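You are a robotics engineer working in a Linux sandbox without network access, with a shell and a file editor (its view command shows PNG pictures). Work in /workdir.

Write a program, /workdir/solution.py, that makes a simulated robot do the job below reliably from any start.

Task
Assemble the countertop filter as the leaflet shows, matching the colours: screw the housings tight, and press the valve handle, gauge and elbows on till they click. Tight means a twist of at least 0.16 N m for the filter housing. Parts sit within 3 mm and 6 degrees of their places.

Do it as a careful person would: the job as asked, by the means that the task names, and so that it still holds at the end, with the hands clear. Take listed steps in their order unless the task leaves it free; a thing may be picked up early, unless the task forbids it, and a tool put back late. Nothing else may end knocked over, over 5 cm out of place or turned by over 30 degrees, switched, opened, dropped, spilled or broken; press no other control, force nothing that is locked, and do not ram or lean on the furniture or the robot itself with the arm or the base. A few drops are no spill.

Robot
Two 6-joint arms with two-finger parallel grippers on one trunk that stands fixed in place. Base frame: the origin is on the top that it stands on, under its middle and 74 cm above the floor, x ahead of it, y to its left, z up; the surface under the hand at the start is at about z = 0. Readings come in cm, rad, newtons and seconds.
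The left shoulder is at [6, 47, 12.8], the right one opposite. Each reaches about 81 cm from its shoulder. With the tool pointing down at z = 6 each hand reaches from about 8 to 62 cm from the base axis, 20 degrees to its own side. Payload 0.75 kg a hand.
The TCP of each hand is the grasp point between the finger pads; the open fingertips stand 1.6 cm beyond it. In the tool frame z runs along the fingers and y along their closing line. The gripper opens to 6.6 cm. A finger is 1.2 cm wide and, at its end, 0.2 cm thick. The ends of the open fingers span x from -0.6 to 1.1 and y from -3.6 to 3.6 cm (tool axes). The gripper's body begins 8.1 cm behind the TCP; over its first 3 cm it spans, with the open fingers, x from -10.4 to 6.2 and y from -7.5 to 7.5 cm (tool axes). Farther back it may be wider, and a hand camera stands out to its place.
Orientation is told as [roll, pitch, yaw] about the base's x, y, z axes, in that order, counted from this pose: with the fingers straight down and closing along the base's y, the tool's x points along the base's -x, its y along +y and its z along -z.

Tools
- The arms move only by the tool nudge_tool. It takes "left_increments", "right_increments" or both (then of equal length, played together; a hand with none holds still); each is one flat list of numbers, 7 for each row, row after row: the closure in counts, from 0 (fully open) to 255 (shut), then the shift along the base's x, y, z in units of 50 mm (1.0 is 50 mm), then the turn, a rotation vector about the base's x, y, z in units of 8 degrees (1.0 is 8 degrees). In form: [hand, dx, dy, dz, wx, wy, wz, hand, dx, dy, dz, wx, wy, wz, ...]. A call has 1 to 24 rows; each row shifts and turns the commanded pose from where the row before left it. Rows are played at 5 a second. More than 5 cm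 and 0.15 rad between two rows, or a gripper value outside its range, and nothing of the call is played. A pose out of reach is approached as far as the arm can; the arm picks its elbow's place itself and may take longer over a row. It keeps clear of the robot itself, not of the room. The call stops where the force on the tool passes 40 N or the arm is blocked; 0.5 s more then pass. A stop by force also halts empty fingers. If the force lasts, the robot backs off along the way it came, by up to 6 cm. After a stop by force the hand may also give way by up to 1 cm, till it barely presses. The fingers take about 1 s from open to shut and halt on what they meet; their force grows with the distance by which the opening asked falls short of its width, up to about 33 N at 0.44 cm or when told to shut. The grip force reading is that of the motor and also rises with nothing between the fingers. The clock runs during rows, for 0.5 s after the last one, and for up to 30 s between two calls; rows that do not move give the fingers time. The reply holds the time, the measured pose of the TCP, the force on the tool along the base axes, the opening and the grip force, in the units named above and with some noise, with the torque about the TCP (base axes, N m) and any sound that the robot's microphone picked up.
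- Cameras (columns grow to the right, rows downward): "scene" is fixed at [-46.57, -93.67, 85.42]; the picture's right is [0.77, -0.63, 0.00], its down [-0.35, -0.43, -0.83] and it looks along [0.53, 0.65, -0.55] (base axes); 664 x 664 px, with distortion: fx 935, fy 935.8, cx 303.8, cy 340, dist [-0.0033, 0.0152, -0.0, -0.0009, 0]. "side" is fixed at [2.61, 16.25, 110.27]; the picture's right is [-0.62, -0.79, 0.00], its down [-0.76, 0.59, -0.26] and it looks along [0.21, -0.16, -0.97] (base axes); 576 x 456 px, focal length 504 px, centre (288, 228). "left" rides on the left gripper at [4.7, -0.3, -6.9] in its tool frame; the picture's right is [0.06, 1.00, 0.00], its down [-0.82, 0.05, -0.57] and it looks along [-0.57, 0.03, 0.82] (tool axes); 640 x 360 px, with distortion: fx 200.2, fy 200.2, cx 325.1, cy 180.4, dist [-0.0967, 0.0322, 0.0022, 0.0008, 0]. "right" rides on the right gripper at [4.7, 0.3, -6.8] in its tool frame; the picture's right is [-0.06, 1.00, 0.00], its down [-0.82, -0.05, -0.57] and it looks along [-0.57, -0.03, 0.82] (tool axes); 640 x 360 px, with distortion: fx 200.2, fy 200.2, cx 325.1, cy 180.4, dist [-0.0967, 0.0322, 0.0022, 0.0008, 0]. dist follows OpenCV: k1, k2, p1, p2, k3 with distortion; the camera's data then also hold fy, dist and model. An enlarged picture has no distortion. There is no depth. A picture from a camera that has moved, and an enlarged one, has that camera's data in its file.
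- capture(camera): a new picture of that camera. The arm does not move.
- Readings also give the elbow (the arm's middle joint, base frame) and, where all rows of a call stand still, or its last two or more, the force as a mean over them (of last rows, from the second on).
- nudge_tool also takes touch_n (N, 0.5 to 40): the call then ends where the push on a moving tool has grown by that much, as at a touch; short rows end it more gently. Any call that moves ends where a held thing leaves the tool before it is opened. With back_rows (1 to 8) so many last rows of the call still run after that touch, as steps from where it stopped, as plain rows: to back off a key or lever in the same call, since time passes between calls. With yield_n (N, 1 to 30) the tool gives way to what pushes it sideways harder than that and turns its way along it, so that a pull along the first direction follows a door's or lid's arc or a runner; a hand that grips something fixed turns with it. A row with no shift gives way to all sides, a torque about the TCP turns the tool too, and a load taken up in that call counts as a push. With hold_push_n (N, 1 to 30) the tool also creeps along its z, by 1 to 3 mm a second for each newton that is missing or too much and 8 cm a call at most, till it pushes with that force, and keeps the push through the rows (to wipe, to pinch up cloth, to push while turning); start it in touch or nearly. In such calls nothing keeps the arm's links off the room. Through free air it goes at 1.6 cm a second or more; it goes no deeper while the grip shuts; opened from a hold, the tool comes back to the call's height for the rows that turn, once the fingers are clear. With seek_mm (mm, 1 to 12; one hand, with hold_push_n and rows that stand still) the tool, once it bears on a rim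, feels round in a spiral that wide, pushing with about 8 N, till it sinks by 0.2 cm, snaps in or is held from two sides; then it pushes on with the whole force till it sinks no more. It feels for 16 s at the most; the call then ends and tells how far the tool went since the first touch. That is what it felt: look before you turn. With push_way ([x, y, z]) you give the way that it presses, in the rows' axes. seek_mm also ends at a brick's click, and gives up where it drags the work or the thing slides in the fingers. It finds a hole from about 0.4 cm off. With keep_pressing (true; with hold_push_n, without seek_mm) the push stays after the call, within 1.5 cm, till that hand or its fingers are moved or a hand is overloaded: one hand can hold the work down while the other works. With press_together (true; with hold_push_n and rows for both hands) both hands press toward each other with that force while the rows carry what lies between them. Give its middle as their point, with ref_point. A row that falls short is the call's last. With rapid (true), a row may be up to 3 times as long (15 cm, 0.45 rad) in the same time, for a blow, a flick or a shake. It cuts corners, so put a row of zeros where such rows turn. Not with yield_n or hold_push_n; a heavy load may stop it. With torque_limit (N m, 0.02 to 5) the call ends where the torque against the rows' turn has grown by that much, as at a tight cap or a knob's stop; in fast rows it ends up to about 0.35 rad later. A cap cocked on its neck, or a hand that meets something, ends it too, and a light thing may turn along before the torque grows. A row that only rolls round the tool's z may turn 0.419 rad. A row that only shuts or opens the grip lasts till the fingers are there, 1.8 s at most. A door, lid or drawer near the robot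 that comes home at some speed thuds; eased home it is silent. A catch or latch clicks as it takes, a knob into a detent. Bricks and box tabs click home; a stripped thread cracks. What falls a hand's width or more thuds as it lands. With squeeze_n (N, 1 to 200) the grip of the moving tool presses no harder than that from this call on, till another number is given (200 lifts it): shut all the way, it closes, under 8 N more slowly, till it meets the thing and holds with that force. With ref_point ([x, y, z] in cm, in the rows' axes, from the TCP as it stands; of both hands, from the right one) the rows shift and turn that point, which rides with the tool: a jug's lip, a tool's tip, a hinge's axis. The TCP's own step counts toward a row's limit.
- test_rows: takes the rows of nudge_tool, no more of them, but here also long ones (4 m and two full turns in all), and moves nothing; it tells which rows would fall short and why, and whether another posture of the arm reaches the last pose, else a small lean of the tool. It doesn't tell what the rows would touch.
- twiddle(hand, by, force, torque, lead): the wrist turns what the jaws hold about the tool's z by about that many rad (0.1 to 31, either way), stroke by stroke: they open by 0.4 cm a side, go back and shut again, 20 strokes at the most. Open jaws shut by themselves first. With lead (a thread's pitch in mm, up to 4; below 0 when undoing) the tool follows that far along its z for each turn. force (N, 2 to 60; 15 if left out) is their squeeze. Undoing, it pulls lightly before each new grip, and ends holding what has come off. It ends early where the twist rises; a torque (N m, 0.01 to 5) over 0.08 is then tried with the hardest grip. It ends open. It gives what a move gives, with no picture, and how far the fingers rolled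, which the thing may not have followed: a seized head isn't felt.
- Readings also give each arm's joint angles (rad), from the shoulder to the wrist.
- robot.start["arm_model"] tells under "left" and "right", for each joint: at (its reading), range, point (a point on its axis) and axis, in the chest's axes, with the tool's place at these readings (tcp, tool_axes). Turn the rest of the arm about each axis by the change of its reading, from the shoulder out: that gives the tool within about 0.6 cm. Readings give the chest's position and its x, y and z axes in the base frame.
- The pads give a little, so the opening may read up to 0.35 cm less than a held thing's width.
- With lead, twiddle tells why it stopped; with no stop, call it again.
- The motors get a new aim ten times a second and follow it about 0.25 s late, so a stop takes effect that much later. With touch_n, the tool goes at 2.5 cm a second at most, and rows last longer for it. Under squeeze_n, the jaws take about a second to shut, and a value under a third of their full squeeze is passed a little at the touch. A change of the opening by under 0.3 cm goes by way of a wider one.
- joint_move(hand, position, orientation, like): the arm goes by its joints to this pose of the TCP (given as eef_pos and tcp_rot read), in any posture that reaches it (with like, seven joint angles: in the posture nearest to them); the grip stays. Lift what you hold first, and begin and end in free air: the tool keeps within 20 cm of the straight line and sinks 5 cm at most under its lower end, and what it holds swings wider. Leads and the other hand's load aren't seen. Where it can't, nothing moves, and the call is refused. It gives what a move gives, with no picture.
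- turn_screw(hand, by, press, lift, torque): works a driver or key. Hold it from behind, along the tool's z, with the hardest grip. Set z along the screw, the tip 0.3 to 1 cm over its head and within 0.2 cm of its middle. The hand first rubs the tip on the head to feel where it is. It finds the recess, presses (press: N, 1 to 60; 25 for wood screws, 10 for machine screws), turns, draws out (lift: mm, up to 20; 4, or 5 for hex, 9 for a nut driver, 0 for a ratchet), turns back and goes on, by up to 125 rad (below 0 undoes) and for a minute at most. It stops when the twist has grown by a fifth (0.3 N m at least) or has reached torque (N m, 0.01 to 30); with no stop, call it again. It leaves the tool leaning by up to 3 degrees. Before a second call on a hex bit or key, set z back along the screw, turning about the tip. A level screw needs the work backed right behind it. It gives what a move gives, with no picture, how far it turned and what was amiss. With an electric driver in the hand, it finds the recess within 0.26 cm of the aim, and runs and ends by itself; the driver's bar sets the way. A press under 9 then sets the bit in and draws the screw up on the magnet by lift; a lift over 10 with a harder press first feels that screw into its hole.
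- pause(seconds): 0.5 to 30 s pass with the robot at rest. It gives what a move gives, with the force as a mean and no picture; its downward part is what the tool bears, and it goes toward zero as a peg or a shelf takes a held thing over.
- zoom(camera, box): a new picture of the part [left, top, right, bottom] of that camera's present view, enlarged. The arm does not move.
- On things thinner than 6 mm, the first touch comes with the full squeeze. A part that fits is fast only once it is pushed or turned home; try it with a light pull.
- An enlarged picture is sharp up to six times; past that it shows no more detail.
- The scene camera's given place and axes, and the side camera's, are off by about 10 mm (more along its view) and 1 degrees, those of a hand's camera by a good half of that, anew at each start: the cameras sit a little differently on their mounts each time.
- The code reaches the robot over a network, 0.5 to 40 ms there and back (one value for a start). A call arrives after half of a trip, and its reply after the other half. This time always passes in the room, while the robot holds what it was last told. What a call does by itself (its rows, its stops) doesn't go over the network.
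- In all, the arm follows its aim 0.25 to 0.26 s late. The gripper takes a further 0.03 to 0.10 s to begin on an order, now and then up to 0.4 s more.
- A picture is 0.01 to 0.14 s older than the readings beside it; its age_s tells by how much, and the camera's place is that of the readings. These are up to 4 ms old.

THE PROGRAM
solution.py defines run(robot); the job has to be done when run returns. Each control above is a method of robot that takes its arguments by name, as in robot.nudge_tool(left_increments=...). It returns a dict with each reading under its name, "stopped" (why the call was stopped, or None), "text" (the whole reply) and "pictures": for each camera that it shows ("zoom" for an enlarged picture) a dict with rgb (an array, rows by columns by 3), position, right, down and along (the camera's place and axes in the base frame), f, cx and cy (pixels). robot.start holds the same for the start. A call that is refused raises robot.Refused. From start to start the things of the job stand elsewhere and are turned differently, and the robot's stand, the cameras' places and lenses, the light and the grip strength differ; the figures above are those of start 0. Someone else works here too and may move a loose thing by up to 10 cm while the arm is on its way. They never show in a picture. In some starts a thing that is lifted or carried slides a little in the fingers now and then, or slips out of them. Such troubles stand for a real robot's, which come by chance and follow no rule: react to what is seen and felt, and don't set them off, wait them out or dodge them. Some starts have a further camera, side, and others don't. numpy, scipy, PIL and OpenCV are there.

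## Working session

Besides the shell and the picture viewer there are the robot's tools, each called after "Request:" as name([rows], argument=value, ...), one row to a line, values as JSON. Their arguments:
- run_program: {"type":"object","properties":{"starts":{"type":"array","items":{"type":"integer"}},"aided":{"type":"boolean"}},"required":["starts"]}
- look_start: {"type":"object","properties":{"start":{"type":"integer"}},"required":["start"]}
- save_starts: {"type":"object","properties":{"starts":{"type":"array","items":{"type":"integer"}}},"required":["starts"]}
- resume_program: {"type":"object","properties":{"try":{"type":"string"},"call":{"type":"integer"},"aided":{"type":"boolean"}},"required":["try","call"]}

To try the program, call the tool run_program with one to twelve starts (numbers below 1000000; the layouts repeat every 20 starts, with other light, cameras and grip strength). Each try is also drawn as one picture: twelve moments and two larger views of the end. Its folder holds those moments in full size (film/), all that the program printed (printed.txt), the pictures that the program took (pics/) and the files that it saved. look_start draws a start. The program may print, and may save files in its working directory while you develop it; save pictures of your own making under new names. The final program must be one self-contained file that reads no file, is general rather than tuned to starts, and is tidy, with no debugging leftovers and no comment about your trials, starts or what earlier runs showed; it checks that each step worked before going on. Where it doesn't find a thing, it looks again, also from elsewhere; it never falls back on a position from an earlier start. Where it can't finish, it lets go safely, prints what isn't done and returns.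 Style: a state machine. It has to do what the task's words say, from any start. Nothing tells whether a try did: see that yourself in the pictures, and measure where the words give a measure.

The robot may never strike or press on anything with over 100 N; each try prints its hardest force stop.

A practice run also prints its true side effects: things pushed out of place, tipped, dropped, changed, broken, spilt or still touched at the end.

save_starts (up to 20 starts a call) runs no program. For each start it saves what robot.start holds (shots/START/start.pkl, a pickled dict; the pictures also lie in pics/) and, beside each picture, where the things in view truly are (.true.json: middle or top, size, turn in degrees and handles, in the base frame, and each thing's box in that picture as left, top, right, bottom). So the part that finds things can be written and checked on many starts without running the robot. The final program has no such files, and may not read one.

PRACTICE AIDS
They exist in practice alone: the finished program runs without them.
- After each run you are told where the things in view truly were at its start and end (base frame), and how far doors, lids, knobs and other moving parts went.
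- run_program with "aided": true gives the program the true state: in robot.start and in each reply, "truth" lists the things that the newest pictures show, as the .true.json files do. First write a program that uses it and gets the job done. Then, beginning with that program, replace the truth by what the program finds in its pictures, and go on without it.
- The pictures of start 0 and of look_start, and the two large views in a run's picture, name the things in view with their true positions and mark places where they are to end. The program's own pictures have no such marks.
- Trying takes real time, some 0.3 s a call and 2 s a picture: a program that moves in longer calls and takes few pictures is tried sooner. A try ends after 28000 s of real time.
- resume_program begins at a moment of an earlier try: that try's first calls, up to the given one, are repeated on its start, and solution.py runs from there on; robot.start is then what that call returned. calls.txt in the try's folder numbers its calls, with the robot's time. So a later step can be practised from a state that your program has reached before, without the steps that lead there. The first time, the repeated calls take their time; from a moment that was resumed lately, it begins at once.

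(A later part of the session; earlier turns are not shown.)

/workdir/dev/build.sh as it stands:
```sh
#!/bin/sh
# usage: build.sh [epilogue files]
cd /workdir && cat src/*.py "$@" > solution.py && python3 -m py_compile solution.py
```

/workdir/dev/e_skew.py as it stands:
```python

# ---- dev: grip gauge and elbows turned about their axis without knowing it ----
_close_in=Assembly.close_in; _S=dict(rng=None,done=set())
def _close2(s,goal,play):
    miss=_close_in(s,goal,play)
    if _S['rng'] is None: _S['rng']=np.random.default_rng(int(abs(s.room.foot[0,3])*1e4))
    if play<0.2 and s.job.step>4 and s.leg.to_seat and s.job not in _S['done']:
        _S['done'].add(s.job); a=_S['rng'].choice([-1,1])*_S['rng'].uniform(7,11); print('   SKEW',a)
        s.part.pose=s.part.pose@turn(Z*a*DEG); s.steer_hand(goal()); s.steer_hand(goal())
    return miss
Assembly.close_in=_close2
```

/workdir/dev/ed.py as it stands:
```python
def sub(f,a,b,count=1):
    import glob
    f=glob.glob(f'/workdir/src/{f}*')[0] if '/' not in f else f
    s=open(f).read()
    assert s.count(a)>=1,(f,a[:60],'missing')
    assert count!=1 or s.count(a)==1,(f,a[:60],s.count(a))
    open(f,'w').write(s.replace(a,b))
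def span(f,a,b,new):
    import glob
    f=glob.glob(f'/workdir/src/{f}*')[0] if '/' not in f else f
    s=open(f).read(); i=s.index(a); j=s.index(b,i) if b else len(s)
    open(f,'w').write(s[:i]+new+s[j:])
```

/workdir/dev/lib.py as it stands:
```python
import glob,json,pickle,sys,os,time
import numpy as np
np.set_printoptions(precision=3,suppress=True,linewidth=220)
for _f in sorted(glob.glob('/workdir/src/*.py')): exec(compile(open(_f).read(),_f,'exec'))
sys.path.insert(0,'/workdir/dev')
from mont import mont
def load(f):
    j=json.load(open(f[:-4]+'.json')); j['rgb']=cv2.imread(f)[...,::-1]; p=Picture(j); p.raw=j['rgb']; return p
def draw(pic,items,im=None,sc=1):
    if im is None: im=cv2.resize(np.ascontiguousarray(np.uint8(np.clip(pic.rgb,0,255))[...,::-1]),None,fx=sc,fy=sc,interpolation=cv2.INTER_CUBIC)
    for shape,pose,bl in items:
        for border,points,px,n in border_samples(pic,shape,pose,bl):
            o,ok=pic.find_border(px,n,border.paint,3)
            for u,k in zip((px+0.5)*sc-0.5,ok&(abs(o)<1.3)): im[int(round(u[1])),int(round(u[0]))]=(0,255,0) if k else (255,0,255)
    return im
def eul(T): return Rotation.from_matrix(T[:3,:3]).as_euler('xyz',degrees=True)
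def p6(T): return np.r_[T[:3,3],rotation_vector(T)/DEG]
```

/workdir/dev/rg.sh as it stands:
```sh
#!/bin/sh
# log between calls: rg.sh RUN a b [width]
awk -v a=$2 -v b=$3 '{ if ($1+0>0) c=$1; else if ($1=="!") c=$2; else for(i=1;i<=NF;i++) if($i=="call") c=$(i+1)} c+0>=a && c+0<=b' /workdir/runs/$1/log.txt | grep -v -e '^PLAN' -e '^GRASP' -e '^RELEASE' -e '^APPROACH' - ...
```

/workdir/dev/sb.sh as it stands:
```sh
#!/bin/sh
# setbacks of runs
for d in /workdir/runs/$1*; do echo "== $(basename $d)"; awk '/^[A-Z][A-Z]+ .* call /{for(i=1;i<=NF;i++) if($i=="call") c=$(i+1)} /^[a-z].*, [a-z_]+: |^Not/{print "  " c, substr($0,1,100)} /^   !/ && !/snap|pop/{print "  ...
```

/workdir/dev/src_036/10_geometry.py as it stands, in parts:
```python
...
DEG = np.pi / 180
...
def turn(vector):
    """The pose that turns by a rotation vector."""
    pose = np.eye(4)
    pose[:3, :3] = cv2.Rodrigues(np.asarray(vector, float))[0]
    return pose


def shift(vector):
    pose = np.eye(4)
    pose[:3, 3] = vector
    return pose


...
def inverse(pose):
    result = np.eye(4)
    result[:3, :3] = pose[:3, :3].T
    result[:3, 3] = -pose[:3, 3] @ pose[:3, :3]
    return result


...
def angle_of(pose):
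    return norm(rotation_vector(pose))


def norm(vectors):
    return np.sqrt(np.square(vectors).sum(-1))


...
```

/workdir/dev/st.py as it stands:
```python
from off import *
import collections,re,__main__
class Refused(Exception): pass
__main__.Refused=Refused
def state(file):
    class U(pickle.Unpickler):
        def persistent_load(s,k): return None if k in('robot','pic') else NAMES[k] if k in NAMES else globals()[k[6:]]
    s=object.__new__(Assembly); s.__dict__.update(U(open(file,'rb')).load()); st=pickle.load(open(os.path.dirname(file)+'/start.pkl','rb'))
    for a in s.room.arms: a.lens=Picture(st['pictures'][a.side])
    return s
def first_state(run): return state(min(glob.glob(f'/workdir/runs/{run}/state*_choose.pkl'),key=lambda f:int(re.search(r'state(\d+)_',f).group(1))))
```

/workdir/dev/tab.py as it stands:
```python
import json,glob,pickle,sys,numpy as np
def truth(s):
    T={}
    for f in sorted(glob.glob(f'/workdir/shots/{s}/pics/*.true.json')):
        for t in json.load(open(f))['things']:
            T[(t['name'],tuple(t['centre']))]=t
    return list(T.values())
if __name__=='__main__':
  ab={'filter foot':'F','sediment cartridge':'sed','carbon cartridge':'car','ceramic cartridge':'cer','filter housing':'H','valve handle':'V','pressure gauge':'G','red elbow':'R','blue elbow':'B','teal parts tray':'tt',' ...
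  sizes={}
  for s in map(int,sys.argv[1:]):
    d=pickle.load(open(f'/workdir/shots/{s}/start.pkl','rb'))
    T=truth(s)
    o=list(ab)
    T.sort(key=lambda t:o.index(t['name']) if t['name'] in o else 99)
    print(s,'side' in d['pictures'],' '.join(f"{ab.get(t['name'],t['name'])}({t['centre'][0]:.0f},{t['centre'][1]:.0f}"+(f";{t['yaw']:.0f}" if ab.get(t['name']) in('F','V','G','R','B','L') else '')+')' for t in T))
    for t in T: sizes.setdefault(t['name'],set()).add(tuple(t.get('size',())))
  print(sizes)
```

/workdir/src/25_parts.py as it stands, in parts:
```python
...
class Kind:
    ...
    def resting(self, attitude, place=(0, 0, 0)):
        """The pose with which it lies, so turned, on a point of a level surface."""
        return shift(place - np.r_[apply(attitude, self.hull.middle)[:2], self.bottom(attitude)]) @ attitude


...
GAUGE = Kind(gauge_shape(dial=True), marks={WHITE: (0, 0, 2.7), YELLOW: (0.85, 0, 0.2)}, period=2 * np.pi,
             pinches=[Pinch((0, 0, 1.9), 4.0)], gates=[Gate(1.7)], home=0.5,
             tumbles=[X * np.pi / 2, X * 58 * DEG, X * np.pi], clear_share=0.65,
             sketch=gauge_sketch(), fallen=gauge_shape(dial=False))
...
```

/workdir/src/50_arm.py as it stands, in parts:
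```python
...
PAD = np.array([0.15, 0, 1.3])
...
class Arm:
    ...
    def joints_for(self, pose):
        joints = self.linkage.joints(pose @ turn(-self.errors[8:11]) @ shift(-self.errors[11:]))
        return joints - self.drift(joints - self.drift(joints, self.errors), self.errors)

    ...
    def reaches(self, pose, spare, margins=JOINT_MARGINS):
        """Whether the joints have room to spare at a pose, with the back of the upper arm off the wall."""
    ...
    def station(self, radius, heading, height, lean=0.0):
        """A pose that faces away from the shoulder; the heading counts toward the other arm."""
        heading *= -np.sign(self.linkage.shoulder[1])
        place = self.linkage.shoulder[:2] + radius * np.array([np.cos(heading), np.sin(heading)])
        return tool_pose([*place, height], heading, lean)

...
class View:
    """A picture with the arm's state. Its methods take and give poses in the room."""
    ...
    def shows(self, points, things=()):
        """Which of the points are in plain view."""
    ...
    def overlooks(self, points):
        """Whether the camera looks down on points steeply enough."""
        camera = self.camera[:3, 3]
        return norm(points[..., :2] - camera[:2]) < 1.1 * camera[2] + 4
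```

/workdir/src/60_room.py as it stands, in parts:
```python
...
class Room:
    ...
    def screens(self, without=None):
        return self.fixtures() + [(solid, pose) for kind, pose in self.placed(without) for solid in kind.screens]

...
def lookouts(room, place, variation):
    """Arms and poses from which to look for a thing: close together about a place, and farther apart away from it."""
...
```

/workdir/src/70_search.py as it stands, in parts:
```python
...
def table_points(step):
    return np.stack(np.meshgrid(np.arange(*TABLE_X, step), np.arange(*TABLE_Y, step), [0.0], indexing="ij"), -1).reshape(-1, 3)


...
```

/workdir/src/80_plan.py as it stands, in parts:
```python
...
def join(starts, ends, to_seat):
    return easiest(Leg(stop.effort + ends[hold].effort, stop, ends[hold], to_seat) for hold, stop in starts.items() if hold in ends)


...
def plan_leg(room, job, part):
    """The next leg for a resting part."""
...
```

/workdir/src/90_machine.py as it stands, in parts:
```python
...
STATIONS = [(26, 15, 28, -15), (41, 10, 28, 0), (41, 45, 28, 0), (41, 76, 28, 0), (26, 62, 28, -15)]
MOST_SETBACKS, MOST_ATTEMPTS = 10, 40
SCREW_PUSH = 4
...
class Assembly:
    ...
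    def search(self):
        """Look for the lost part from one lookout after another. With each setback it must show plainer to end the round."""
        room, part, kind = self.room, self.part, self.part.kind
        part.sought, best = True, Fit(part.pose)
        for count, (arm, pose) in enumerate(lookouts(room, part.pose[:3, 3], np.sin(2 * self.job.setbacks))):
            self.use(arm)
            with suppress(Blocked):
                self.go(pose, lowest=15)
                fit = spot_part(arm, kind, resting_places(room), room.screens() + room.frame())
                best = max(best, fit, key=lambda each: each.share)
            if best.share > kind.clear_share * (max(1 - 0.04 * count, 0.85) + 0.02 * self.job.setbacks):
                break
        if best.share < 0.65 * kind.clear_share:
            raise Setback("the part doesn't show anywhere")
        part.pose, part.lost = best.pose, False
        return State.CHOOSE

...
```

Request:
run_program(starts=[102], aided=true)

```text
start 102: the program ran to its end; ended at 2548 s after 938 calls; force stops 0; side effects: none; picture: runs/041_start102/film.png
truly, at the start (base frame, cm): filter foot middle [31.5, -1.2, 2.7], turned -180.0 degrees; sediment cartridge middle [44.3, 42.4, 4.1], turned -27.0 degrees; carbon cartridge middle [30.4, 24.6, 4.5], turned 105.0 degrees; ceramic cartridge middle [40.2, 17.2, 4.5], turned 21.0 degrees; filter housing middle [35.7, -39.6, 5.1], turned 34.0 degrees; filter housing middle [19.4, -14.6, 4.7], turned 154.0 degrees; filter housing middle [34.9, -21.5, 4.7], turned 104.0 degrees; valve handle middle [41.9, -42.4, 1.2], turned 64.0 degrees; pressure gauge middle [34.5, -13.0, 1.4], turned -69.0 degrees; red elbow middle [21.7, 41.2, 1.6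], turned -125.0 degrees; blue elbow middle [18.5, 27.6, 1.6], turned 7.0 degrees; teal parts tray middle [35.5, 24.0, 0.7], turned -90.0 degrees; filter leaflet middle [62.7, -6.1, 13.3], turned -88.0 degrees; beige parts tray middle [32.8, -39.9, 0.6], turned -97.0 degrees
truly, at the end (base frame, cm): filter foot middle [31.5, -1.3, 2.7], turned 180.0 degrees; sediment cartridge middle [40.3, -4.2, 7.1], turned -80.0 degrees; carbon cartridge middle [31.6, -4.1, 7.1], turned 75.0 degrees; ceramic cartridge middle [22.7, -4.1, 7.1], turned -7.0 degrees; filter housing middle [31.5, -4.1, 7.7], turned 151.0 degrees; filter housing middle [22.7, -4.1, 7.7], turned 98.0 degrees; filter housing middle [40.3, -4.2, 7.7], turned -44.0 degrees; valve handle middle [35.9, 2.8, 4.3], turned 0.0 degrees; pressure gauge middle [10.0, 36.4, 2.0], turned -105.0 degrees; red elbow middle [21.7, 41.2, 1.6], turned -125.0 degrees; blue elbow middle [18.5, 27.6, 1.6], turned 7.0 degrees; beige parts tray middle [32.8, -39.9, 0.6], turned -97.0 degrees; teal parts tray middle [35.5, 24.0, 0.7], turned -90.0 degrees; blue checked towel middle [42.7, -69.3, 1.6], its own corners [[29.3, -68.2, 0.1], [33.7, -75.6, 0.5], [56.6, -68.1, 0.3], [46.5, -55.6, 0.1]], 30% lying open; green napkin middle [14.8, -68.6, 1.8], its own corners [[11.7, -67.0, 0.1], [10.7, -79.1, 1.0], [24.3, -68.1, 5.1], [21.8, -60.9, 0.1]], 30% lying open
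gauge, search: the part doesn't show anywhere
gauge, search: the part doesn't show anywhere
Not done: gauge, red elbow, blue elbow
```

```bash
cd /workdir/dev; ./sb.sh 041; grep -n "gauge call" ../runs/041_start102/log.txt | head -3; ./rg.sh 041_start102 345 470 | head -90
```

```text
== 041_start102
  ! 348 stopped in row 5 (left hand): held thing left tool; commanded pose is no
  347 gauge, lift: stopped in row 5 (left hand): held thing left tool; commanded pose is now t
  354 gauge, approach: part isn't where it was
  ! 371 stopped in row 12 (left hand): held thing left tool; commanded pose is n
  370 gauge, aim: stopped in row 12 (left hand): held thing left tool; commanded pose is now t
  395 gauge, search: part doesn't show anywhere
  472 gauge, search: part doesn't show anywhere
  540 gauge, search: part doesn't show anywhere
  628 gauge, search: part doesn't show anywhere
  694 gauge, search: part doesn't show anywhere
  766 gauge, search: part doesn't show anywhere
  868 gauge, search: part doesn't show anywhere
  935 Not done: gauge, red elbow, blue elbow
199:PLAN gauge call 318 t 614 real 804
201:APPROACH gauge call 318 t 614 real 807
203:PLAN gauge call 321 t 626 real 818
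 ! 348 stopped in row 5 (left hand): the held thing left the tool; the commanded pose is now the measured one None 
 348 held w 0.0 dev [-0.06 -0. -0.04][0.3 -0.4 -0.1] sh 0.91
gauge, lift: stopped in row 5 (left hand): the held thing left the tool; the commanded pose is now the measured one
SEARCH gauge call 351
 identify [10.14 8.07 1.63] -> [10.1 7.96 0.97] tilt 2 sh 0.95 5s
 plan left w 4.0 lean 5 askew 0 tilt 2>0 eff 1.7=0.5+1.2 from [10.1 8. -0.4] to SEAT[27.4 2.9 3.5]
 356 part [12.93 4.23 0.17] tilt[-0.1 0.1] yaw 135.2 sh 0.08 miss [-2.38 -3.83 4.48] Fz 2
gauge, approach: the part isn't where it was
SEARCH gauge call 358
 identify [13.39 1.11 1.63] -> [13.4 0.85 1.13] tilt 2 sh 0.89 6s
 plan left w 4.0 lean 5 askew 0 tilt 2>0 eff 1.8=0.6+1.2 from [13.4 0.9 -0.2] to SEAT[27.4 2.9 3.5]
 363 part [13.37 0.99 -0.24] tilt[0.6 -0.2] yaw -91.4 sh 0.91 miss [0.58 0.04 4.87] Fz 0
 365 part [13.4 0.98 -0.19] tilt[0.5 0.] yaw -91.5 sh 0.93 miss [0.09 0. 1.95] Fz 3
 367 part [13.42 0.94 -0.18] tilt[0.3 0.1] yaw -91.6 sh 0.93 miss [0.09 -0.02 0.01] Fz 2
 370 held w 3.84 dev [0.07 0.01 -0.08][1. -0.3 -0.1] sh 0.88
 ! 371 stopped in row 12 (left hand): the held thing left the tool; the commanded pose is now the measured one thud 
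gauge, aim: stopped in row 12 (left hand): the held thing left the tool; the commanded pose is now the measured one
SURVEY gauge call 374
TAKE_STOCK gauge call 395
 foot [31.83 -1.28 3.] tilt[0. 0.] yaw -179.9 leaflet [53.81 -6.27] spots 797 [0.5 -0.1 -0.6 -0.6 0.8 1.5] [-0. -0. -0.7 0.5 -0.5 3.]
 presNone red [22. 41.] blue[19. 28.]
SEARCH gauge call 395
 identify [52.79 -63.8 1.82] -> [0. 0. 1.36] tilt 0 sh 0.00 2s
 identify [48.7 -64.11 1.92] -> [49.65 -63.97 2.1] tilt 58 sh 0.33 4s
 identify [51.68 -63.72 1.85] -> [51.66 -63.42 2.27] tilt 59 sh 0.21 3s
 identify [49.63 -59.96 2.2] -> [49.41 -60.23 2.2] tilt 90 sh 0.24 4s
 identify [48.74 -64.01 1.91] -> [47.8 -64.91 2.23] tilt 90 sh 0.17 5s
 identify [50.57 -63.6 1.87] -> [49.37 -63.46 1.77] tilt 59 sh 0.22 4s
 identify [50.11 -59.56 1.87] -> [0. 0. 1.36] tilt 0 sh 0.00 2s
 identify [49.84 -64.09 1.89] -> [50.11 -64.35 1.97] tilt 59 sh 0.28 6s
 identify [43.96 -63.8 1.84] -> [43.85 -64.23 1.89] tilt 59 sh 0.26 4s
 identify [42.33 -63.2 2.22] -> [43.67 -64.39 2.24] tilt 90 sh 0.19 6s
 identify [44.19 -63.68 1.92] -> [46.34 -62.48 2.32] tilt 90 sh 0.20 8s
 identify [45.13 -8.15 4.65] -> [45.5 -8.43 4.78] tilt 58 sh 0.29 8s
 identify [42.76 -7.67 4.27] -> [42.67 -7.84 4.91] tilt 58 sh 0.26 8s
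 identify [40.68 -5.48 13.97] -> [40.84 -5.17 13.8] tilt 58 sh 0.24 7s
 identify [35.45 -7.61 4.67] -> [35.15 -7.72 4.89] tilt 59 sh 0.21 4s
 identify [17.66 -6.95 4.67] -> [17.33 -6.86 4.5] tilt 59 sh 0.28 5s
 identify [20.61 -0.76 4.33] -> [22.55 1.29 4.71] tilt 58 sh 0.22 5s
 identify [24.99 -0.79 4.99] -> [22.87 -3.41 4.71] tilt 126 sh 0.12 5s
 identify [32.25 -2.52 14.31] -> [34.21 -1.83 13.89] tilt 58 sh 0.30 8s
 identify [36.73 -2.98 4.33] -> [37.9 -3.04 4.61] tilt 58 sh 0.20 3s
 identify [44.1 -3.18 4.39] -> [45.08 -5.36 5.06] tilt 90 sh 0.06 4s
 identify [21.26 -3.09 13.95] -> [21.93 -2.03 13.97] tilt 58 sh 0.22 7s
 identify [25.12 -0.67 4.36] -> [25.95 -1.4 4.6] tilt 58 sh 0.18 5s
 identify [17.96 2.87 4.69] -> [17.83 3.23 4.6] tilt 58 sh 0.24 3s
 identify [35.48 4.34 5.04] -> [35.41 3.4 5.05] tilt 90 sh 0.30 7s
 identify [39.16 5.37 4.3] -> [37.43 3.83 5.04] tilt 90 sh 0.29 10s
 identify [35.04 -2.96 4.3] -> [33.78 -3.93 4.93] tilt 90 sh 0.21 9s
 identify [36.86 6.51 1.55] -> [34.72 4.32 1.81] tilt 58 sh 0.10 8s
 identify [16.51 4.98 1.56] -> [18.19 3.93 2.31] tilt 90 sh 0.18 7s
 identify [19.18 6.16 1.86] -> [20.26 4.13 2.24] tilt 90 sh 0.08 6s
 identify [21.29 4.14 4.36] -> [20.84 4.2 4.64] tilt 58 sh 0.27 6s
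 identify [25.71 -1.95 4.36] -> [25.59 -3.49 4.61] tilt 0 sh 0.03 5s
 identify [18.04 1.44 4.65] -> [0. 0. 1.36] tilt 0 sh 0.00 3s
gauge, search: the part doesn't show anywhere
```

```bash
cd /workdir/dev; cat > t58.py <<'E'
from off import *
n=0
for d in sorted(glob.glob('/workdir/runs/02[4-6]*')+glob.glob('/workdir/runs/03[569]*')+glob.glob('/workdir/runs/041*')):
    try: R=pickle.load(open(d+'/rec.pkl','rb'))
    except Exception: continue
    for a,b in zip(R,R[1:]):
        if a['what'] in('held','sight','part') and b['what'] in ('sight','held') and a['kind']==b['kind'] and b['n']-a['n']<5:
            f=lambda r: shift(-PAD)@inverse(r['camera']@r['mount'])@r['part']
            D=f(b)@inverse(f(a)); n+=a['what']=='held'
            if norm(D[[0,2],3])>.4 or angle_of(D)>8*DEG: print(d[14:],b['n'],a['what'],b['what'],b['kind'],p6(D).round(1))
print(n)
E
python3 t58.py; ./rg.sh 041_start102 318 348; sed -n 346,350p ../runs/041_start102/calls.txt | cut -c1-300
```

```text
024_start4 109 sight sight valve handle [ -0.3  -0.    0.2  -0.  -23.8  -0.5]
024_start6 74 part held valve handle [ 0.1  0.   0.3 -0.2 17.9  0.3]
025_start14 83 part held carbon cartridge [-0.2 -0.1  3.4  0.2 -0.1  0.3]
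025_start14 109 sight sight carbon cartridge [ 0.3 -0.1 -0.3 -0.3  2.5  0.4]
025_start14 113 sight sight carbon cartridge [ 0.3  0.  -0.3  2.4  2.6 -0.3]
025_start14 145 sight sight carbon cartridge [ 0.3 -0.1 -0.2 -0.2  4.7  0.2]
025_start14 196 sight sight carbon cartridge [ 0.5 -0.2 -0.5 -2.1  3.   0.7]
025_start14 200 sight sight carbon cartridge [ -1.5   0.2   1.   -0.5 -12.7   0. ]
025_start14 208 sight sight carbon cartridge [ 0.3 -0.  -0.3 -0.9  2.7  0.2]
025_start14 210 sight sight carbon cartridge [ 0.5 -0.2 -0.5 -1.7  2.4  0.1]
025_start14 248 sight sight carbon cartridge [-1.   0.   0.7 -0.1 -6.2  0. ]
025_start14 250 sight sight carbon cartridge [-0.4  0.   0.4 -1.4  2.8  0.5]
025_start9 339 part held valve handle [ 0.4  0.3 -0.  -2.1  1.8  8.3]
025_start9 342 held sight valve handle [ -33.   -13.5    8.4  -10.9   -0.9 -115.3]
026_start31 146 sight sight filter housing [-0.2  0.  -0.6 -0.3  3.3  0. ]
026_start35 256 held sight filter housing [-0.1 -0.2  0.4 -1.5  2.  -0. ]
026_start36 357 part held valve handle [ 0.4 -0.  -0.  -1.7  1.   8.7]
035_start52 103 part held ceramic cartridge [ 0.   0.1  3.4 -0.3 -0.   0.3]
035_start58 625 part held blue elbow [ 0.4  0.1 -0.6 -0.5 -0.4 -0.6]
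036_start41 213 part held filter housing [-1.  -0.1  3.3 -0.  -0.4  0.2]
036_start41 577 part held red elbow [-2.3 -0.1  2.2  0.1 -0.1  0.9]
036_start45 232 part held filter housing [ 0.4 -0.4  0.6 -0.8 -2.8 -0. ]
036_start56 43 part held ceramic cartridge [ 1.4 -0.   3.1  0.3 -0.1  0.1]
036_start56 266 sight sight filter housing [-0.2  0.1  0.5  1.3  1.4 -0. ]
039_start60 113 part held filter housing [ 0.7  0.1  0.4 -1.2 -3.3  0. ]
041_start102 348 part held pressure gauge [ 0.  -0.  -0.   0.8  0.   9.4]
441
 318 seated [-0.01 0.03 -0.02] tilt[0.1 0.2] yaw -0.0 sh 0.79 foot 0.76/263 pad [0.29 0.22 5.23] TRUE [0. 0.1 0.5] yaw -180.0
 plan right w 4.0 lean 0 askew 0 tilt 0>0 eff 5.1=0.2+0.0 from [34.8 -12.7 0.2] to [10. 8. 0.]
 321 part [34.92 -12.61 -0.09] tilt[-0.1 0.7] yaw -68.6 sh 0.89 miss [-0.15 0.14 5.12] Fz 1
 plan right w 4.0 lean 5 askew 0 tilt 1>0 eff 5.1=0.1+0.1 from [34.9 -12.6 -0.1] to [10. 8. 0.]
 323 part [34.89 -12.57 -0.07] tilt[-0.1 0.4] yaw -68.4 sh 0.90 miss [0.41 -0.04 4.71] Fz -2
 325 part [34.9 -12.59 0.01] tilt[-0.4 1.1] yaw -68.4 sh 0.95 miss [0.1 -0.04 1.84] Fz 1
 327 part [34.89 -12.57 0.03] tilt[-0.4 0.4] yaw -68.2 sh 0.94 miss [-0.01 0.05 0.07] Fz 2
 330 held w 3.84 dev [-0.05 0.01 0.02][0.6 -0.5 -0.4] sh 0.85
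SET_DOWN gauge call 330
 plan left w 4.0 lean 5 askew 0 tilt 0>0 eff 1.4=0.1+1.2 from [9.9 8. 0.] to SEAT[27.4 2.9 3.5]
 340 part [10.02 7.5 -0.27] tilt[0.2 -0.1] yaw -90.4 sh 0.87 miss [0.47 -0.48 5.04] Fz 1
 342 part [9.99 7.48 -0.21] tilt[0.3 0.1] yaw -90.4 sh 0.92 miss [0.29 0.02 1.98] Fz 1
 344 part [10.05 7.48 -0.17] tilt[0. 0.] yaw -90.6 sh 0.92 miss [0.04 0.04 0.04] Fz 2
 SKEW -9.48003033417949
 ! 348 stopped in row 5 (left hand): the held thing left the tool; the commanded pose is now the measured one None 
 348 held w 0.0 dev [-0.06 -0. -0.04][0.3 -0.4 -0.1] sh 0.91
gauge, lift: stopped in row 5 (left hand): the held thing left the tool; the commanded pose is now the measured one
346 677.2 s nudge_tool
347 678.7 s nudge_tool
348 681.0 s nudge_tool
349 682.9 s nudge_tool
350 684.5 s nudge_tool
```

```bash
cd /workdir/dev; export OMP_NUM_THREADS=1 OPENBLAS_NUM_THREADS=1; cat > t59.py <<'E'
from st import *
s=state('/workdir/runs/041_start102/state395_choose.pkl'); room=s.room; part=[p for p in room.parts if p.kind is GAUGE][0]
for yaw in range(0,360,45):
    part.pose=GAUGE.resting(turn(Z*yaw*DEG)@turn(X*np.pi/2),np.array([10,36.4,0])); l=plan_leg(room,s.job,part); print(yaw,round(l.effort,1),end='; ')
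a=room.arms[0]; print(a.linkage.limits.T)
for r in(10,12,14,16,18):
    print(r,[l for l in range(-60,30,5) if a.reaches(a.station(r,60*DEG,2,l*DEG),.5)])
L=lookouts(room,np.array([20,0,0]),0); P=table_points(2.); cnt=np.zeros(len(P),int)
for arm,pose in L:
    v=View(arm,arm.lens,arm.joints_for(pose),6.6); cnt+=v.overlooks(P)&v.shows(P+Z,room.screens())
print(len(L))
for row in cnt.reshape(33,-1)[::-1,::-1]: print(''.join(str(min(c,9)) if c else '.' for c in row))
E
python3 t59.py; python3 - <<'E'
import cv2,glob
fs=sorted(glob.glob('/workdir/runs/041_start102/film/*')); print(fs[-3:])
E
```

```text
0 15.2; 45 15.6; 90 inf; 135 inf; 180 inf; 225 inf; 270 inf; 315 inf; [[-3.054 -1.815  0.035 -3.054 -1.833 -3.054]
 [ 3.054  1.222  3.107  3.054  2.199  3.054]]
10 [-60, -55, -50, -45, -40, -35, -30, -25, -20, -15]
12 [-60, -55, -50, -45, -40, -35, -30, -25, -20, -15, -10]
14 [-60, -55, -50, -45, -40, -35, -30, -25, -20, -15, -10, -5]
16 [-60, -55, -50, -45, -40, -35, -30, -25, -20, -15, -10, -5, 0]
18 [-60, -55, -50, -45, -40, -35, -30, -25, -20, -15, -10, -5, 0, 5]
20
.111111111122122222221.....................11221.1222222222211
.111111111222122222222.....................11222..222222222221
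..11222111121122222222.....................12222..222233322222
..13333322231122223333.....................23222.1233444442221
2133333322232243333444.....................3334311225554444331
2333333332223344544444.......222233323444433333322244555444332
33333333332223555544445433333222222343444444323323444445544433
23333333333223555544445433433223322254444444322344444444554433
23333333333325566444444334444333344344544443322445544444444443
23333333334445555444444333334433333343444433322445555444444333
22333333444444554344444443224322244654444333322344555544444323
2233333444444455433445553223432.144664443222223344555554433332
1233334444444444433355544334352.355775444222112233344554333333
..122233333333333224465546453445678764444221122223334333222233
...11233333333223324445686455655577755444321122223222332222221
...11123333332222334566898665532367657544311122212222232222211
...1111233333222243456888999853.265767655332211111222212222211
11.11111223322222334578888998752656556655443221112222111222111
11111111222222223445799998898776666556764333322222222111122211
11111111122222334446789998778755467688743333322222221111112222
1111111112222222444588999886744.257776543333332222211111111122
111111111.222222334477788787553.254656543333332222111111111112
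11111111.12222223334677787665656764456533333333221111111111111
111111111112222.2334567777777876653455543333333221111111111111
111......11222223334556877789877654323433333333311......111111
11........112222333455576689888775432243222222321........11111
...........1222232234455568888886643232322222211..........1111
.............12222234553577788886653332222222211.............1
.............1111112243356666766554543222222211...............
.............1111112344556666555555553222222111...............
..............11111234555455...5766653332221111...............
..............1111123345444.....5565543322211111..............
...............111122444542.....4555543322111111..............
['/workdir/runs/041_start102/film/09_1701s.png', '/workdir/runs/041_start102/film/10_2099s.png', '/workdir/runs/041_start102/film/11_2548s.png']
```

```bash
cd /workdir/dev; python3 - <<'E'
from ed import *
sub('90','''        if best.share < 0.65 * kind.clear_share:
''','''        if best.share < 0.65 * kind.clear_share:
            self.job.setbacks += 3
''')
sub('90','MOST_SETBACKS, MOST_ATTEMPTS = 10, 40','MOST_SETBACKS, MOST_ATTEMPTS = 13, 40')
E
./build.sh dev/e_log.py dev/e_skew.py
```

```text
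(no output)
```

Request:
run_program(starts=[120,123,127,131,135], aided=true)

```text
start 120: the program ran to its end; ended at 1434 s after 638 calls; force stops 0; side effects: none; picture: runs/042_start120/film.png
truly, at the start (base frame, cm): filter foot middle [29.8, -2.7, 2.7], turned 177.0 degrees; sediment cartridge middle [28.6, 18.0, 4.5], turned 111.0 degrees; carbon cartridge middle [41.2, 18.5, 4.5], turned -157.0 degrees; ceramic cartridge middle [45.6, 25.9, 4.5], turned 139.0 degrees; filter housing middle [36.7, -17.0, 4.7], turned -104.0 degrees; filter housing middle [27.9, -47.1, 5.1], turned 162.0 degrees; filter housing middle [20.4, -22.2, 4.7], turned 6.0 degrees; valve handle middle [19.1, -14.0, 0.8], turned 7.0 degrees; pressure gauge middle [21.7, 21.1, 1.4], turned 147.0 degrees; red elbow middle [45.5, 39.7, 1.6], turned -81.0 degrees; blue elbow middle [16.4, 9.8, 1.6], turned 104.0 degrees; teal parts tray middle [36.3, 23.0, 0.7], turned -90.0 degrees; filter leaflet middle [61.3, -7.8, 13.3], turned -90.0 degrees; beige parts tray middle [32.8, -41.7, 0.6], turned -93.0 degrees
truly, at the end (base frame, cm): filter foot middle [29.8, -2.8, 2.7], turned 177.0 degrees; sediment cartridge middle [38.4, -6.0, 7.1], turned 95.0 degrees; carbon cartridge middle [29.7, -5.6, 7.1], turned 137.0 degrees; ceramic cartridge middle [20.9, -5.0, 7.1], turned 56.0 degrees; filter housing middle [29.6, -5.6, 7.7], turned -30.0 degrees; filter housing middle [38.4, -6.1, 7.7], turned 66.0 degrees; filter housing middle [20.9, -5.0, 7.7], turned -122.0 degrees; valve handle middle [34.5, 1.2, 4.3], turned 176.0 degrees; pressure gauge middle [0.5, 14.4, 1.4], turned -2.0 degrees; red elbow middle [45.5, 39.7, 1.6], turned -81.0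 degrees; blue elbow middle [16.4, 9.8, 1.6], turned 104.0 degrees; beige parts tray middle [32.8, -41.7, 0.6], turned -93.0 degrees; teal parts tray middle [36.3, 23.0, 0.7], turned -90.0 degrees; blue checked towel middle [42.7, -69.3, 1.6], its own corners [[29.2, -68.2, 0.1], [33.7, -75.6, 0.5], [56.6, -68.1, 0.3], [46.4, -55.6, 0.1]], 30% lying open; green napkin middle [14.7, -68.6, 1.8], its own corners [[11.7, -67.0, 0.1], [10.7, -79.1, 1.0], [24.3, -68.1, 5.1], [21.7, -60.9, 0.1]], 30% lying open
gauge, approach: a pose was out of reach
gauge, approach: a pose was out of reach
Not done: gauge, red elbow, blue elbow

start 123: the program ran to its end; ended at 916 s after 520 calls; force stops 0; side effects: none; picture: runs/042_start123/film.png
truly, at the start (base frame, cm): filter foot middle [37.4, -5.4, 2.7], turned -79.0 degrees; sediment cartridge middle [30.2, 28.2, 4.5], turned -157.0 degrees; carbon cartridge middle [17.2, 10.5, 4.1], turned 0.0 degrees; ceramic cartridge middle [19.0, 29.0, 4.1], turned 119.0 degrees; filter housing middle [19.0, -19.1, 4.7], turned -73.0 degrees; filter housing middle [31.8, -44.9, 5.1], turned 176.0 degrees; filter housing middle [34.5, -37.4, 5.1], turned -97.0 degrees; valve handle middle [14.1, -33.9, 0.8], turned 35.0 degrees; pressure gauge middle [23.3, 39.6, 1.4], turned 36.0 degrees; red elbow middle [23.9, 19.3, 2.0], turned 168.0 degrees; blue elbow middle [48.1, 20.7, 2.0], turned 86.0 degrees; teal parts tray middle [35.5, 24.0, 0.7], turned -90.0 degrees; filter leaflet middle [61.5, -17.6, 13.3], turned -89.0 degrees; beige parts tray middle [35.5, -37.0, 0.6], turned -90.0 degrees
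truly, at the end (base frame, cm): filter foot middle [37.4, -5.4, 2.7], turned -79.0 degrees; sediment cartridge middle [38.4, 3.8, 7.1], turned -134.0 degrees; carbon cartridge middle [40.2, -4.9, 7.1], turned -53.0 degrees; ceramic cartridge middle [41.8, -13.5, 7.1], turned 34.0 degrees; filter housing middle [40.1, -4.9, 7.7], turned -85.0 degrees; filter housing middle [41.8, -13.5, 7.7], turned -78.0 degrees; filter housing middle [38.4, 3.8, 7.7], turned 146.0 degrees; valve handle middle [32.4, -1.9, 4.3], turned 101.0 degrees; pressure gauge middle [34.1, -10.5, 4.9], turned -79.0 degrees; red elbow middle [30.4, 5.6, 5.1], turned -80.0 degrees; blue elbow middle [35.1, -18.3, 5.1], turned -79.0 degrees; beige parts tray middle [35.5, -37.0, 0.6], turned -90.0 degrees; teal parts tray middle [35.5, 24.0, 0.7], turned -90.0 degrees; blue checked towel middle [42.7, -69.3, 1.6], its own corners [[29.2, -68.2, 0.1], [33.7, -75.6, 0.5], [56.6, -68.1, 0.3], [46.4, -55.6, 0.1]], 30% lying open; filter leaflet middle [61.5, -17.6, 13.3], turned -89.0 degrees; green napkin middle [14.7, -68.6, 1.8], its own corners [[11.7, -67.0, 0.1], [10.7, -79.1, 1.0], [24.3, -68.1, 5.1], [21.7, -60.9, 0.1]], 30% lying open
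red elbow, approach: the part isn't where it was
The filter is assembled.

start 127: the program ran to its end; ended at 804 s after 468 calls; force stops 0; side effects: none; picture: runs/042_start127/film.png
truly, at the start (base frame, cm): filter foot middle [29.3, 0.7, 2.7], turned 172.0 degrees; sediment cartridge middle [46.8, 27.1, 4.5], turned -49.0 degrees; carbon cartridge middle [41.1, 16.0, 4.5], turned -4.0 degrees; ceramic cartridge middle [17.1, 14.0, 4.1], turned -164.0 degrees; filter housing middle [32.2, -17.2, 4.7], turned 177.0 degrees; filter housing middle [40.1, -18.3, 4.7], turned 0.0 degrees; filter housing middle [31.2, -48.2, 5.1], turned 118.0 degrees; valve handle middle [21.8, -22.2, 0.8], turned 165.0 degrees; pressure gauge middle [20.5, 38.7, 1.4], turned 95.0 degrees; red elbow middle [26.9, 18.8, 2.0], turned 73.0 degrees; blue elbow middle [31.6, 13.4, 2.0], turned -28.0 degrees; teal parts tray middle [35.5, 24.0, 0.7], turned -90.0 degrees; filter leaflet middle [62.0, -9.2, 13.3], turned -88.0 degrees; beige parts tray middle [34.0, -40.5, 0.6], turned -87.0 degrees
truly, at the end (base frame, cm): filter foot middle [29.3, 0.6, 2.7], turned 172.0 degrees; sediment cartridge middle [37.6, -3.4, 7.1], turned -146.0 degrees; carbon cartridge middle [28.9, -2.2, 7.1], turned -99.0 degrees; ceramic cartridge middle [20.2, -0.9, 7.1], turned -98.0 degrees; filter housing middle [20.2, -0.9, 7.7], turned 136.0 degrees; filter housing middle [28.9, -2.2, 7.7], turned 9.0 degrees; filter housing middle [37.6, -3.4, 7.7], turned -164.0 degrees; valve handle middle [34.2, 4.2, 4.3], turned 172.0 degrees; pressure gauge middle [25.5, 5.4, 4.9], turned 172.0 degrees; red elbow middle [42.0, 3.6, 5.1], turned 174.0 degrees; blue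 elbow middle [17.9, 7.0, 5.1], turned 172.0 degrees; beige parts tray middle [34.0, -40.5, 0.6], turned -87.0 degrees; teal parts tray middle [35.5, 24.0, 0.7], turned -90.0 degrees; blue checked towel middle [42.7, -69.3, 1.6], its own corners [[29.3, -68.2, 0.1], [33.7, -75.6, 0.5], [56.6, -68.1, 0.3], [46.5, -55.6, 0.1]], 30% lying open; green napkin middle [14.8, -68.6, 1.8], its own corners [[11.7, -67.0, 0.1], [10.7, -79.1, 1.0], [24.3, -68.1, 5.1], [21.8, -60.9, 0.1]], 30% lying open
The filter is assembled.

start 131: the program ran to its end; ended at 894 s after 501 calls; force stops 0; side effects: none; picture: runs/042_start131/film.png
truly, at the start (base frame, cm): filter foot middle [34.5, -6.5, 2.7], turned -90.0 degrees; sediment cartridge middle [44.8, 19.3, 4.5], turned -75.0 degrees; carbon cartridge middle [26.7, 33.0, 4.5], turned 36.0 degrees; ceramic cartridge middle [31.1, 20.7, 4.5], turned -168.0 degrees; filter housing middle [39.3, -37.5, 5.1], turned 71.0 degrees; filter housing middle [32.4, -51.9, 4.7], turned -176.0 degrees; filter housing middle [9.9, -31.6, 4.7], turned -146.0 degrees; valve handle middle [30.9, -39.4, 1.2], turned 5.0 degrees; pressure gauge middle [38.3, 14.2, 1.8], turned 88.0 degrees; red elbow middle [19.5, 35.2, 1.6], turned 35.0 degrees; blue elbow middle [44.3, 4.6, 1.6], turned 99.0 degrees; teal parts tray middle [35.5, 24.0, 0.7], turned -90.0 degrees; beige parts tray middle [35.5, -37.0, 0.6], turned -90.0 degrees; filter leaflet middle [62.2, -8.4, 13.3], turned -88.0 degrees
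truly, at the end (base frame, cm): filter foot middle [34.5, -6.5, 2.7], turned -90.0 degrees; sediment cartridge middle [37.3, 2.4, 7.1], turned -82.0 degrees; carbon cartridge middle [37.2, -6.5, 7.1], turned -58.0 degrees; ceramic cartridge middle [37.3, -15.3, 7.1], turned 22.0 degrees; filter housing middle [37.3, -6.5, 7.7], turned 98.0 degrees; filter housing middle [37.3, -15.3, 7.7], turned -64.0 degrees; filter housing middle [37.3, 2.3, 7.7], turned 9.0 degrees; valve handle middle [30.3, -2.1, 4.3], turned -90.0 degrees; pressure gauge middle [30.3, -10.9, 4.9], turned -91.0 degrees; red elbow middle [29.8, 5.7, 5.1], turned -91.0 degrees; blue elbow middle [29.8, -18.7, 5.1], turned -91.0 degrees; beige parts tray middle [35.5, -37.0, 0.6], turned -90.0 degrees; teal parts tray middle [35.5, 24.0, 0.7], turned -90.0 degrees; blue checked towel middle [42.7, -69.3, 1.6], its own corners [[29.2, -68.2, 0.1], [33.7, -75.6, 0.5], [56.6, -68.1, 0.3], [46.4, -55.6, 0.1]], 30% lying open; green napkin middle [14.7, -68.6, 1.8], its own corners [[11.7, -67.0, 0.1], [10.7, -79.1, 1.0], [24.3, -68.1, 5.1], [21.7, -60.9, 0.1]], 30% lying open
housing of the sediment cartridge, approach: the part isn't where it was
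The filter is assembled.

start 135: the program ran to its end; ended at 801 s after 452 calls; force stops 0; side effects: none; picture: runs/042_start135/film.png
truly, at the start (base frame, cm): filter foot middle [20.8, -5.8, 2.7], turned 119.0 degrees; sediment cartridge middle [18.7, 19.8, 4.1], turned 132.0 degrees; carbon cartridge middle [45.4, -1.9, 4.1], turned -167.0 degrees; ceramic cartridge middle [49.3, 39.2, 4.1], turned 141.0 degrees; filter housing middle [37.3, -45.7, 5.1], turned -66.0 degrees; filter housing middle [48.0, -45.6, 5.1], turned -64.0 degrees; filter housing middle [44.9, -22.7, 4.7], turned 148.0 degrees; valve handle middle [20.1, -34.7, 0.8], turned 80.0 degrees; pressure gauge middle [23.2, 36.8, 1.4], turned -128.0 degrees; red elbow middle [37.2, 20.3, 2.0], turned 154.0 degrees; blue elbow middle [23.3, 27.5, 2.0], turned -1.0 degrees; teal parts tray middle [35.5, 24.0, 0.7], turned -90.0 degrees; filter leaflet middle [61.5, -6.5, 13.3], turned -90.0 degrees; beige parts tray middle [39.3, -40.6, 0.6], turned -90.0 degrees
truly, at the end (base frame, cm): filter foot middle [20.8, -5.8, 2.7], turned 120.0 degrees; sediment cartridge middle [22.7, -14.9, 7.1], turned 6.0 degrees; carbon cartridge middle [18.4, -7.1, 7.1], turned -174.0 degrees; ceramic cartridge middle [13.9, 0.5, 7.1], turned 12.0 degrees; filter housing middle [14.0, 0.5, 7.7], turned -26.0 degrees; filter housing middle [18.3, -7.2, 7.7], turned 23.0 degrees; filter housing middle [22.7, -14.8, 7.7], turned 152.0 degrees; valve handle middle [26.6, -7.6, 4.3], turned -61.0 degrees; pressure gauge middle [22.3, 0.1, 4.9], turned 120.0 degrees; red elbow middle [30.9, -14.1, 5.1], turned 119.0 degrees; blue elbow middle [18.9, 7.1, 5.1], turned 119.0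 degrees; beige parts tray middle [39.3, -40.6, 0.6], turned -90.0 degrees; teal parts tray middle [35.5, 24.0, 0.7], turned -90.0 degrees; blue checked towel middle [42.7, -69.3, 1.6], its own corners [[29.3, -68.2, 0.1], [33.7, -75.6, 0.5], [56.6, -68.1, 0.3], [46.5, -55.6, 0.1]], 30% lying open; green napkin middle [14.8, -68.6, 1.8], its own corners [[11.7, -67.0, 0.1], [10.7, -79.1, 1.0], [24.3, -68.1, 5.1], [21.8, -60.9, 0.1]], 30% lying open
The filter is assembled.
```

```bash
cd /workdir/dev; ./sb.sh 042_start120; for r in 123 127 131 135; do echo == $r; awk '/SKEW/{printf "\nSKEW %.0f: ",$2; on=1} on&&/ sight | seated /{for(i=1;i<=NF;i++) if($i=="yaw") printf "%s%s",$(i+1),(i<NF-1?"/":" "); if(/seated/) on=0}' ../runs/042_start$r/log.txt; echo; done
```

```text
== 042_start120
  ! 356 stopped in row 9 (left hand): held thing left tool; commanded pose is no
  355 gauge, aim: stopped in row 9 (left hand): held thing left tool; commanded pose is now th
  ! 422 None None ["right hand out of reach, approached as far as arm can: row 4 (row 4:
  419 gauge, approach: a pose was out of reach
  ! 433 None None ["right hand out of reach, approached as far as arm can: row 4 (row 4:
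  430 gauge, approach: a pose was out of reach
  ! 466 None None ["right hand out of reach, approached as far as arm can: row 4 (row 4:
  463 gauge, approach: a pose was out of reach
  ! 477 None None ["right hand out of reach, approached as far as arm can: row 4 (row 4:
  474 gauge, approach: a pose was out of reach
  ! 488 None None ["right hand out of reach, approached as far as arm can: row 4 (row 4:
  485 gauge, approach: a pose was out of reach
  ! 521 None None ["right hand out of reach, approached as far as arm can: row 4 (row 4:
  518 gauge, approach: a pose was out of reach
  ! 532 None None ["right hand out of reach, approached as far as arm can: row 4 (row 4:
  529 gauge, approach: a pose was out of reach
  ! 543 None None ["right hand out of reach, approached as far as arm can: row 4 (row 4:
  540 gauge, approach: a pose was out of reach
  ! 576 None None ["right hand out of reach, approached as far as arm can: row 4 (row 4:
  573 gauge, approach: a pose was out of reach
  ! 587 None None ["right hand out of reach, approached as far as arm can: row 4 (row 4:
  584 gauge, approach: a pose was out of reach
  ! 598 None None ["right hand out of reach, approached as far as arm can: row 4 (row 4:
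  595 gauge, approach: a pose was out of reach
  ! 631 None None ["right hand out of reach, approached as far as arm can: row 4 (row 4:
  628 gauge, approach: a pose was out of reach
  634 Not done: gauge, red elbow, blue elbow
== 123

SKEW -7: -0.4/0.0 -0.1/0.0 0.0/0.0 -0.2/0.0 0.2/1.0 0.0/1.0 -0.1/0.0 0.4/0.0 
SKEW -8: 3.1/3.0 -0.2/0.0 0.0/0.0 0.6/0.0 0.1/-1.0 -0.1/-1.0 0.1/-1.0 -0.0/-1.0 0.2/0.0 -0.1/-1.0 -1.2/-1.0 
SKEW -11: 4.9/5.0 -0.1/0.0 0.1/1.0 -0.2/0.0 -0.0/0.0 -0.0/0.0 -0.1/0.0 -0.1/0.0 -0.2/0.0 0.7/0.0 
== 127

SKEW -7: -0.1/0.0 -0.1/0.0 0.0/0.0 -0.0/0.0 0.2/0.0 -0.2/0.0 -0.1/0.0 0.4/0.0 
SKEW -9: 0.0/1.0 0.0/1.0 -0.1/1.0 0.2/2.0 0.1/2.0 0.1/2.0 -0.0/2.0 0.2/2.0 0.1/2.0 0.8/2.0 
SKEW -8: 2.5/2.0 0.1/0.0 -0.2/0.0 -0.0/0.0 0.0/0.0 0.0/0.0 0.1/0.0 -0.5/0.0 
== 131

SKEW -10: -0.5/-1.0 -0.1/0.0 -0.2/0.0 -0.1/0.0 -0.1/0.0 0.0/0.0 -0.4/-1.0 -0.2/0.0 -0.1/0.0 -0.1/0.0 -0.0/0.0 -0.1/0.0 -0.1/0.0 -0.1/0.0 -0.1/0.0 -0.4/-1.0 
SKEW 10: -6.1/-7.0 0.1/-1.0 0.2/-1.0 -0.1/-1.0 0.0/-1.0 -1.4/-1.0 
SKEW 8: -2.6/-3.0 -0.3/-1.0 0.4/0.0 -0.0/0.0 -0.7/-1.0 -0.3/-1.0 
== 135

SKEW 8: -0.2/0.0 -0.0/0.0 0.1/0.0 0.1/0.0 0.1/0.0 0.1/0.0 0.1/0.0 0.1/0.0 0.2/0.0 0.3/0.0 0.3/0.0 
SKEW 9: -3.9/-7.0 -2.2/-3.0 0.0/-1.0 -0.1/-1.0 0.1/-1.0 0.1/-1.0 -1.0/-1.0 
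SKEW -9: 5.6/5.0 0.4/0.0 0.3/0.0 -0.2/-1.0 -0.1/-1.0 -0.1/-1.0 -2.1/-1.0 
```

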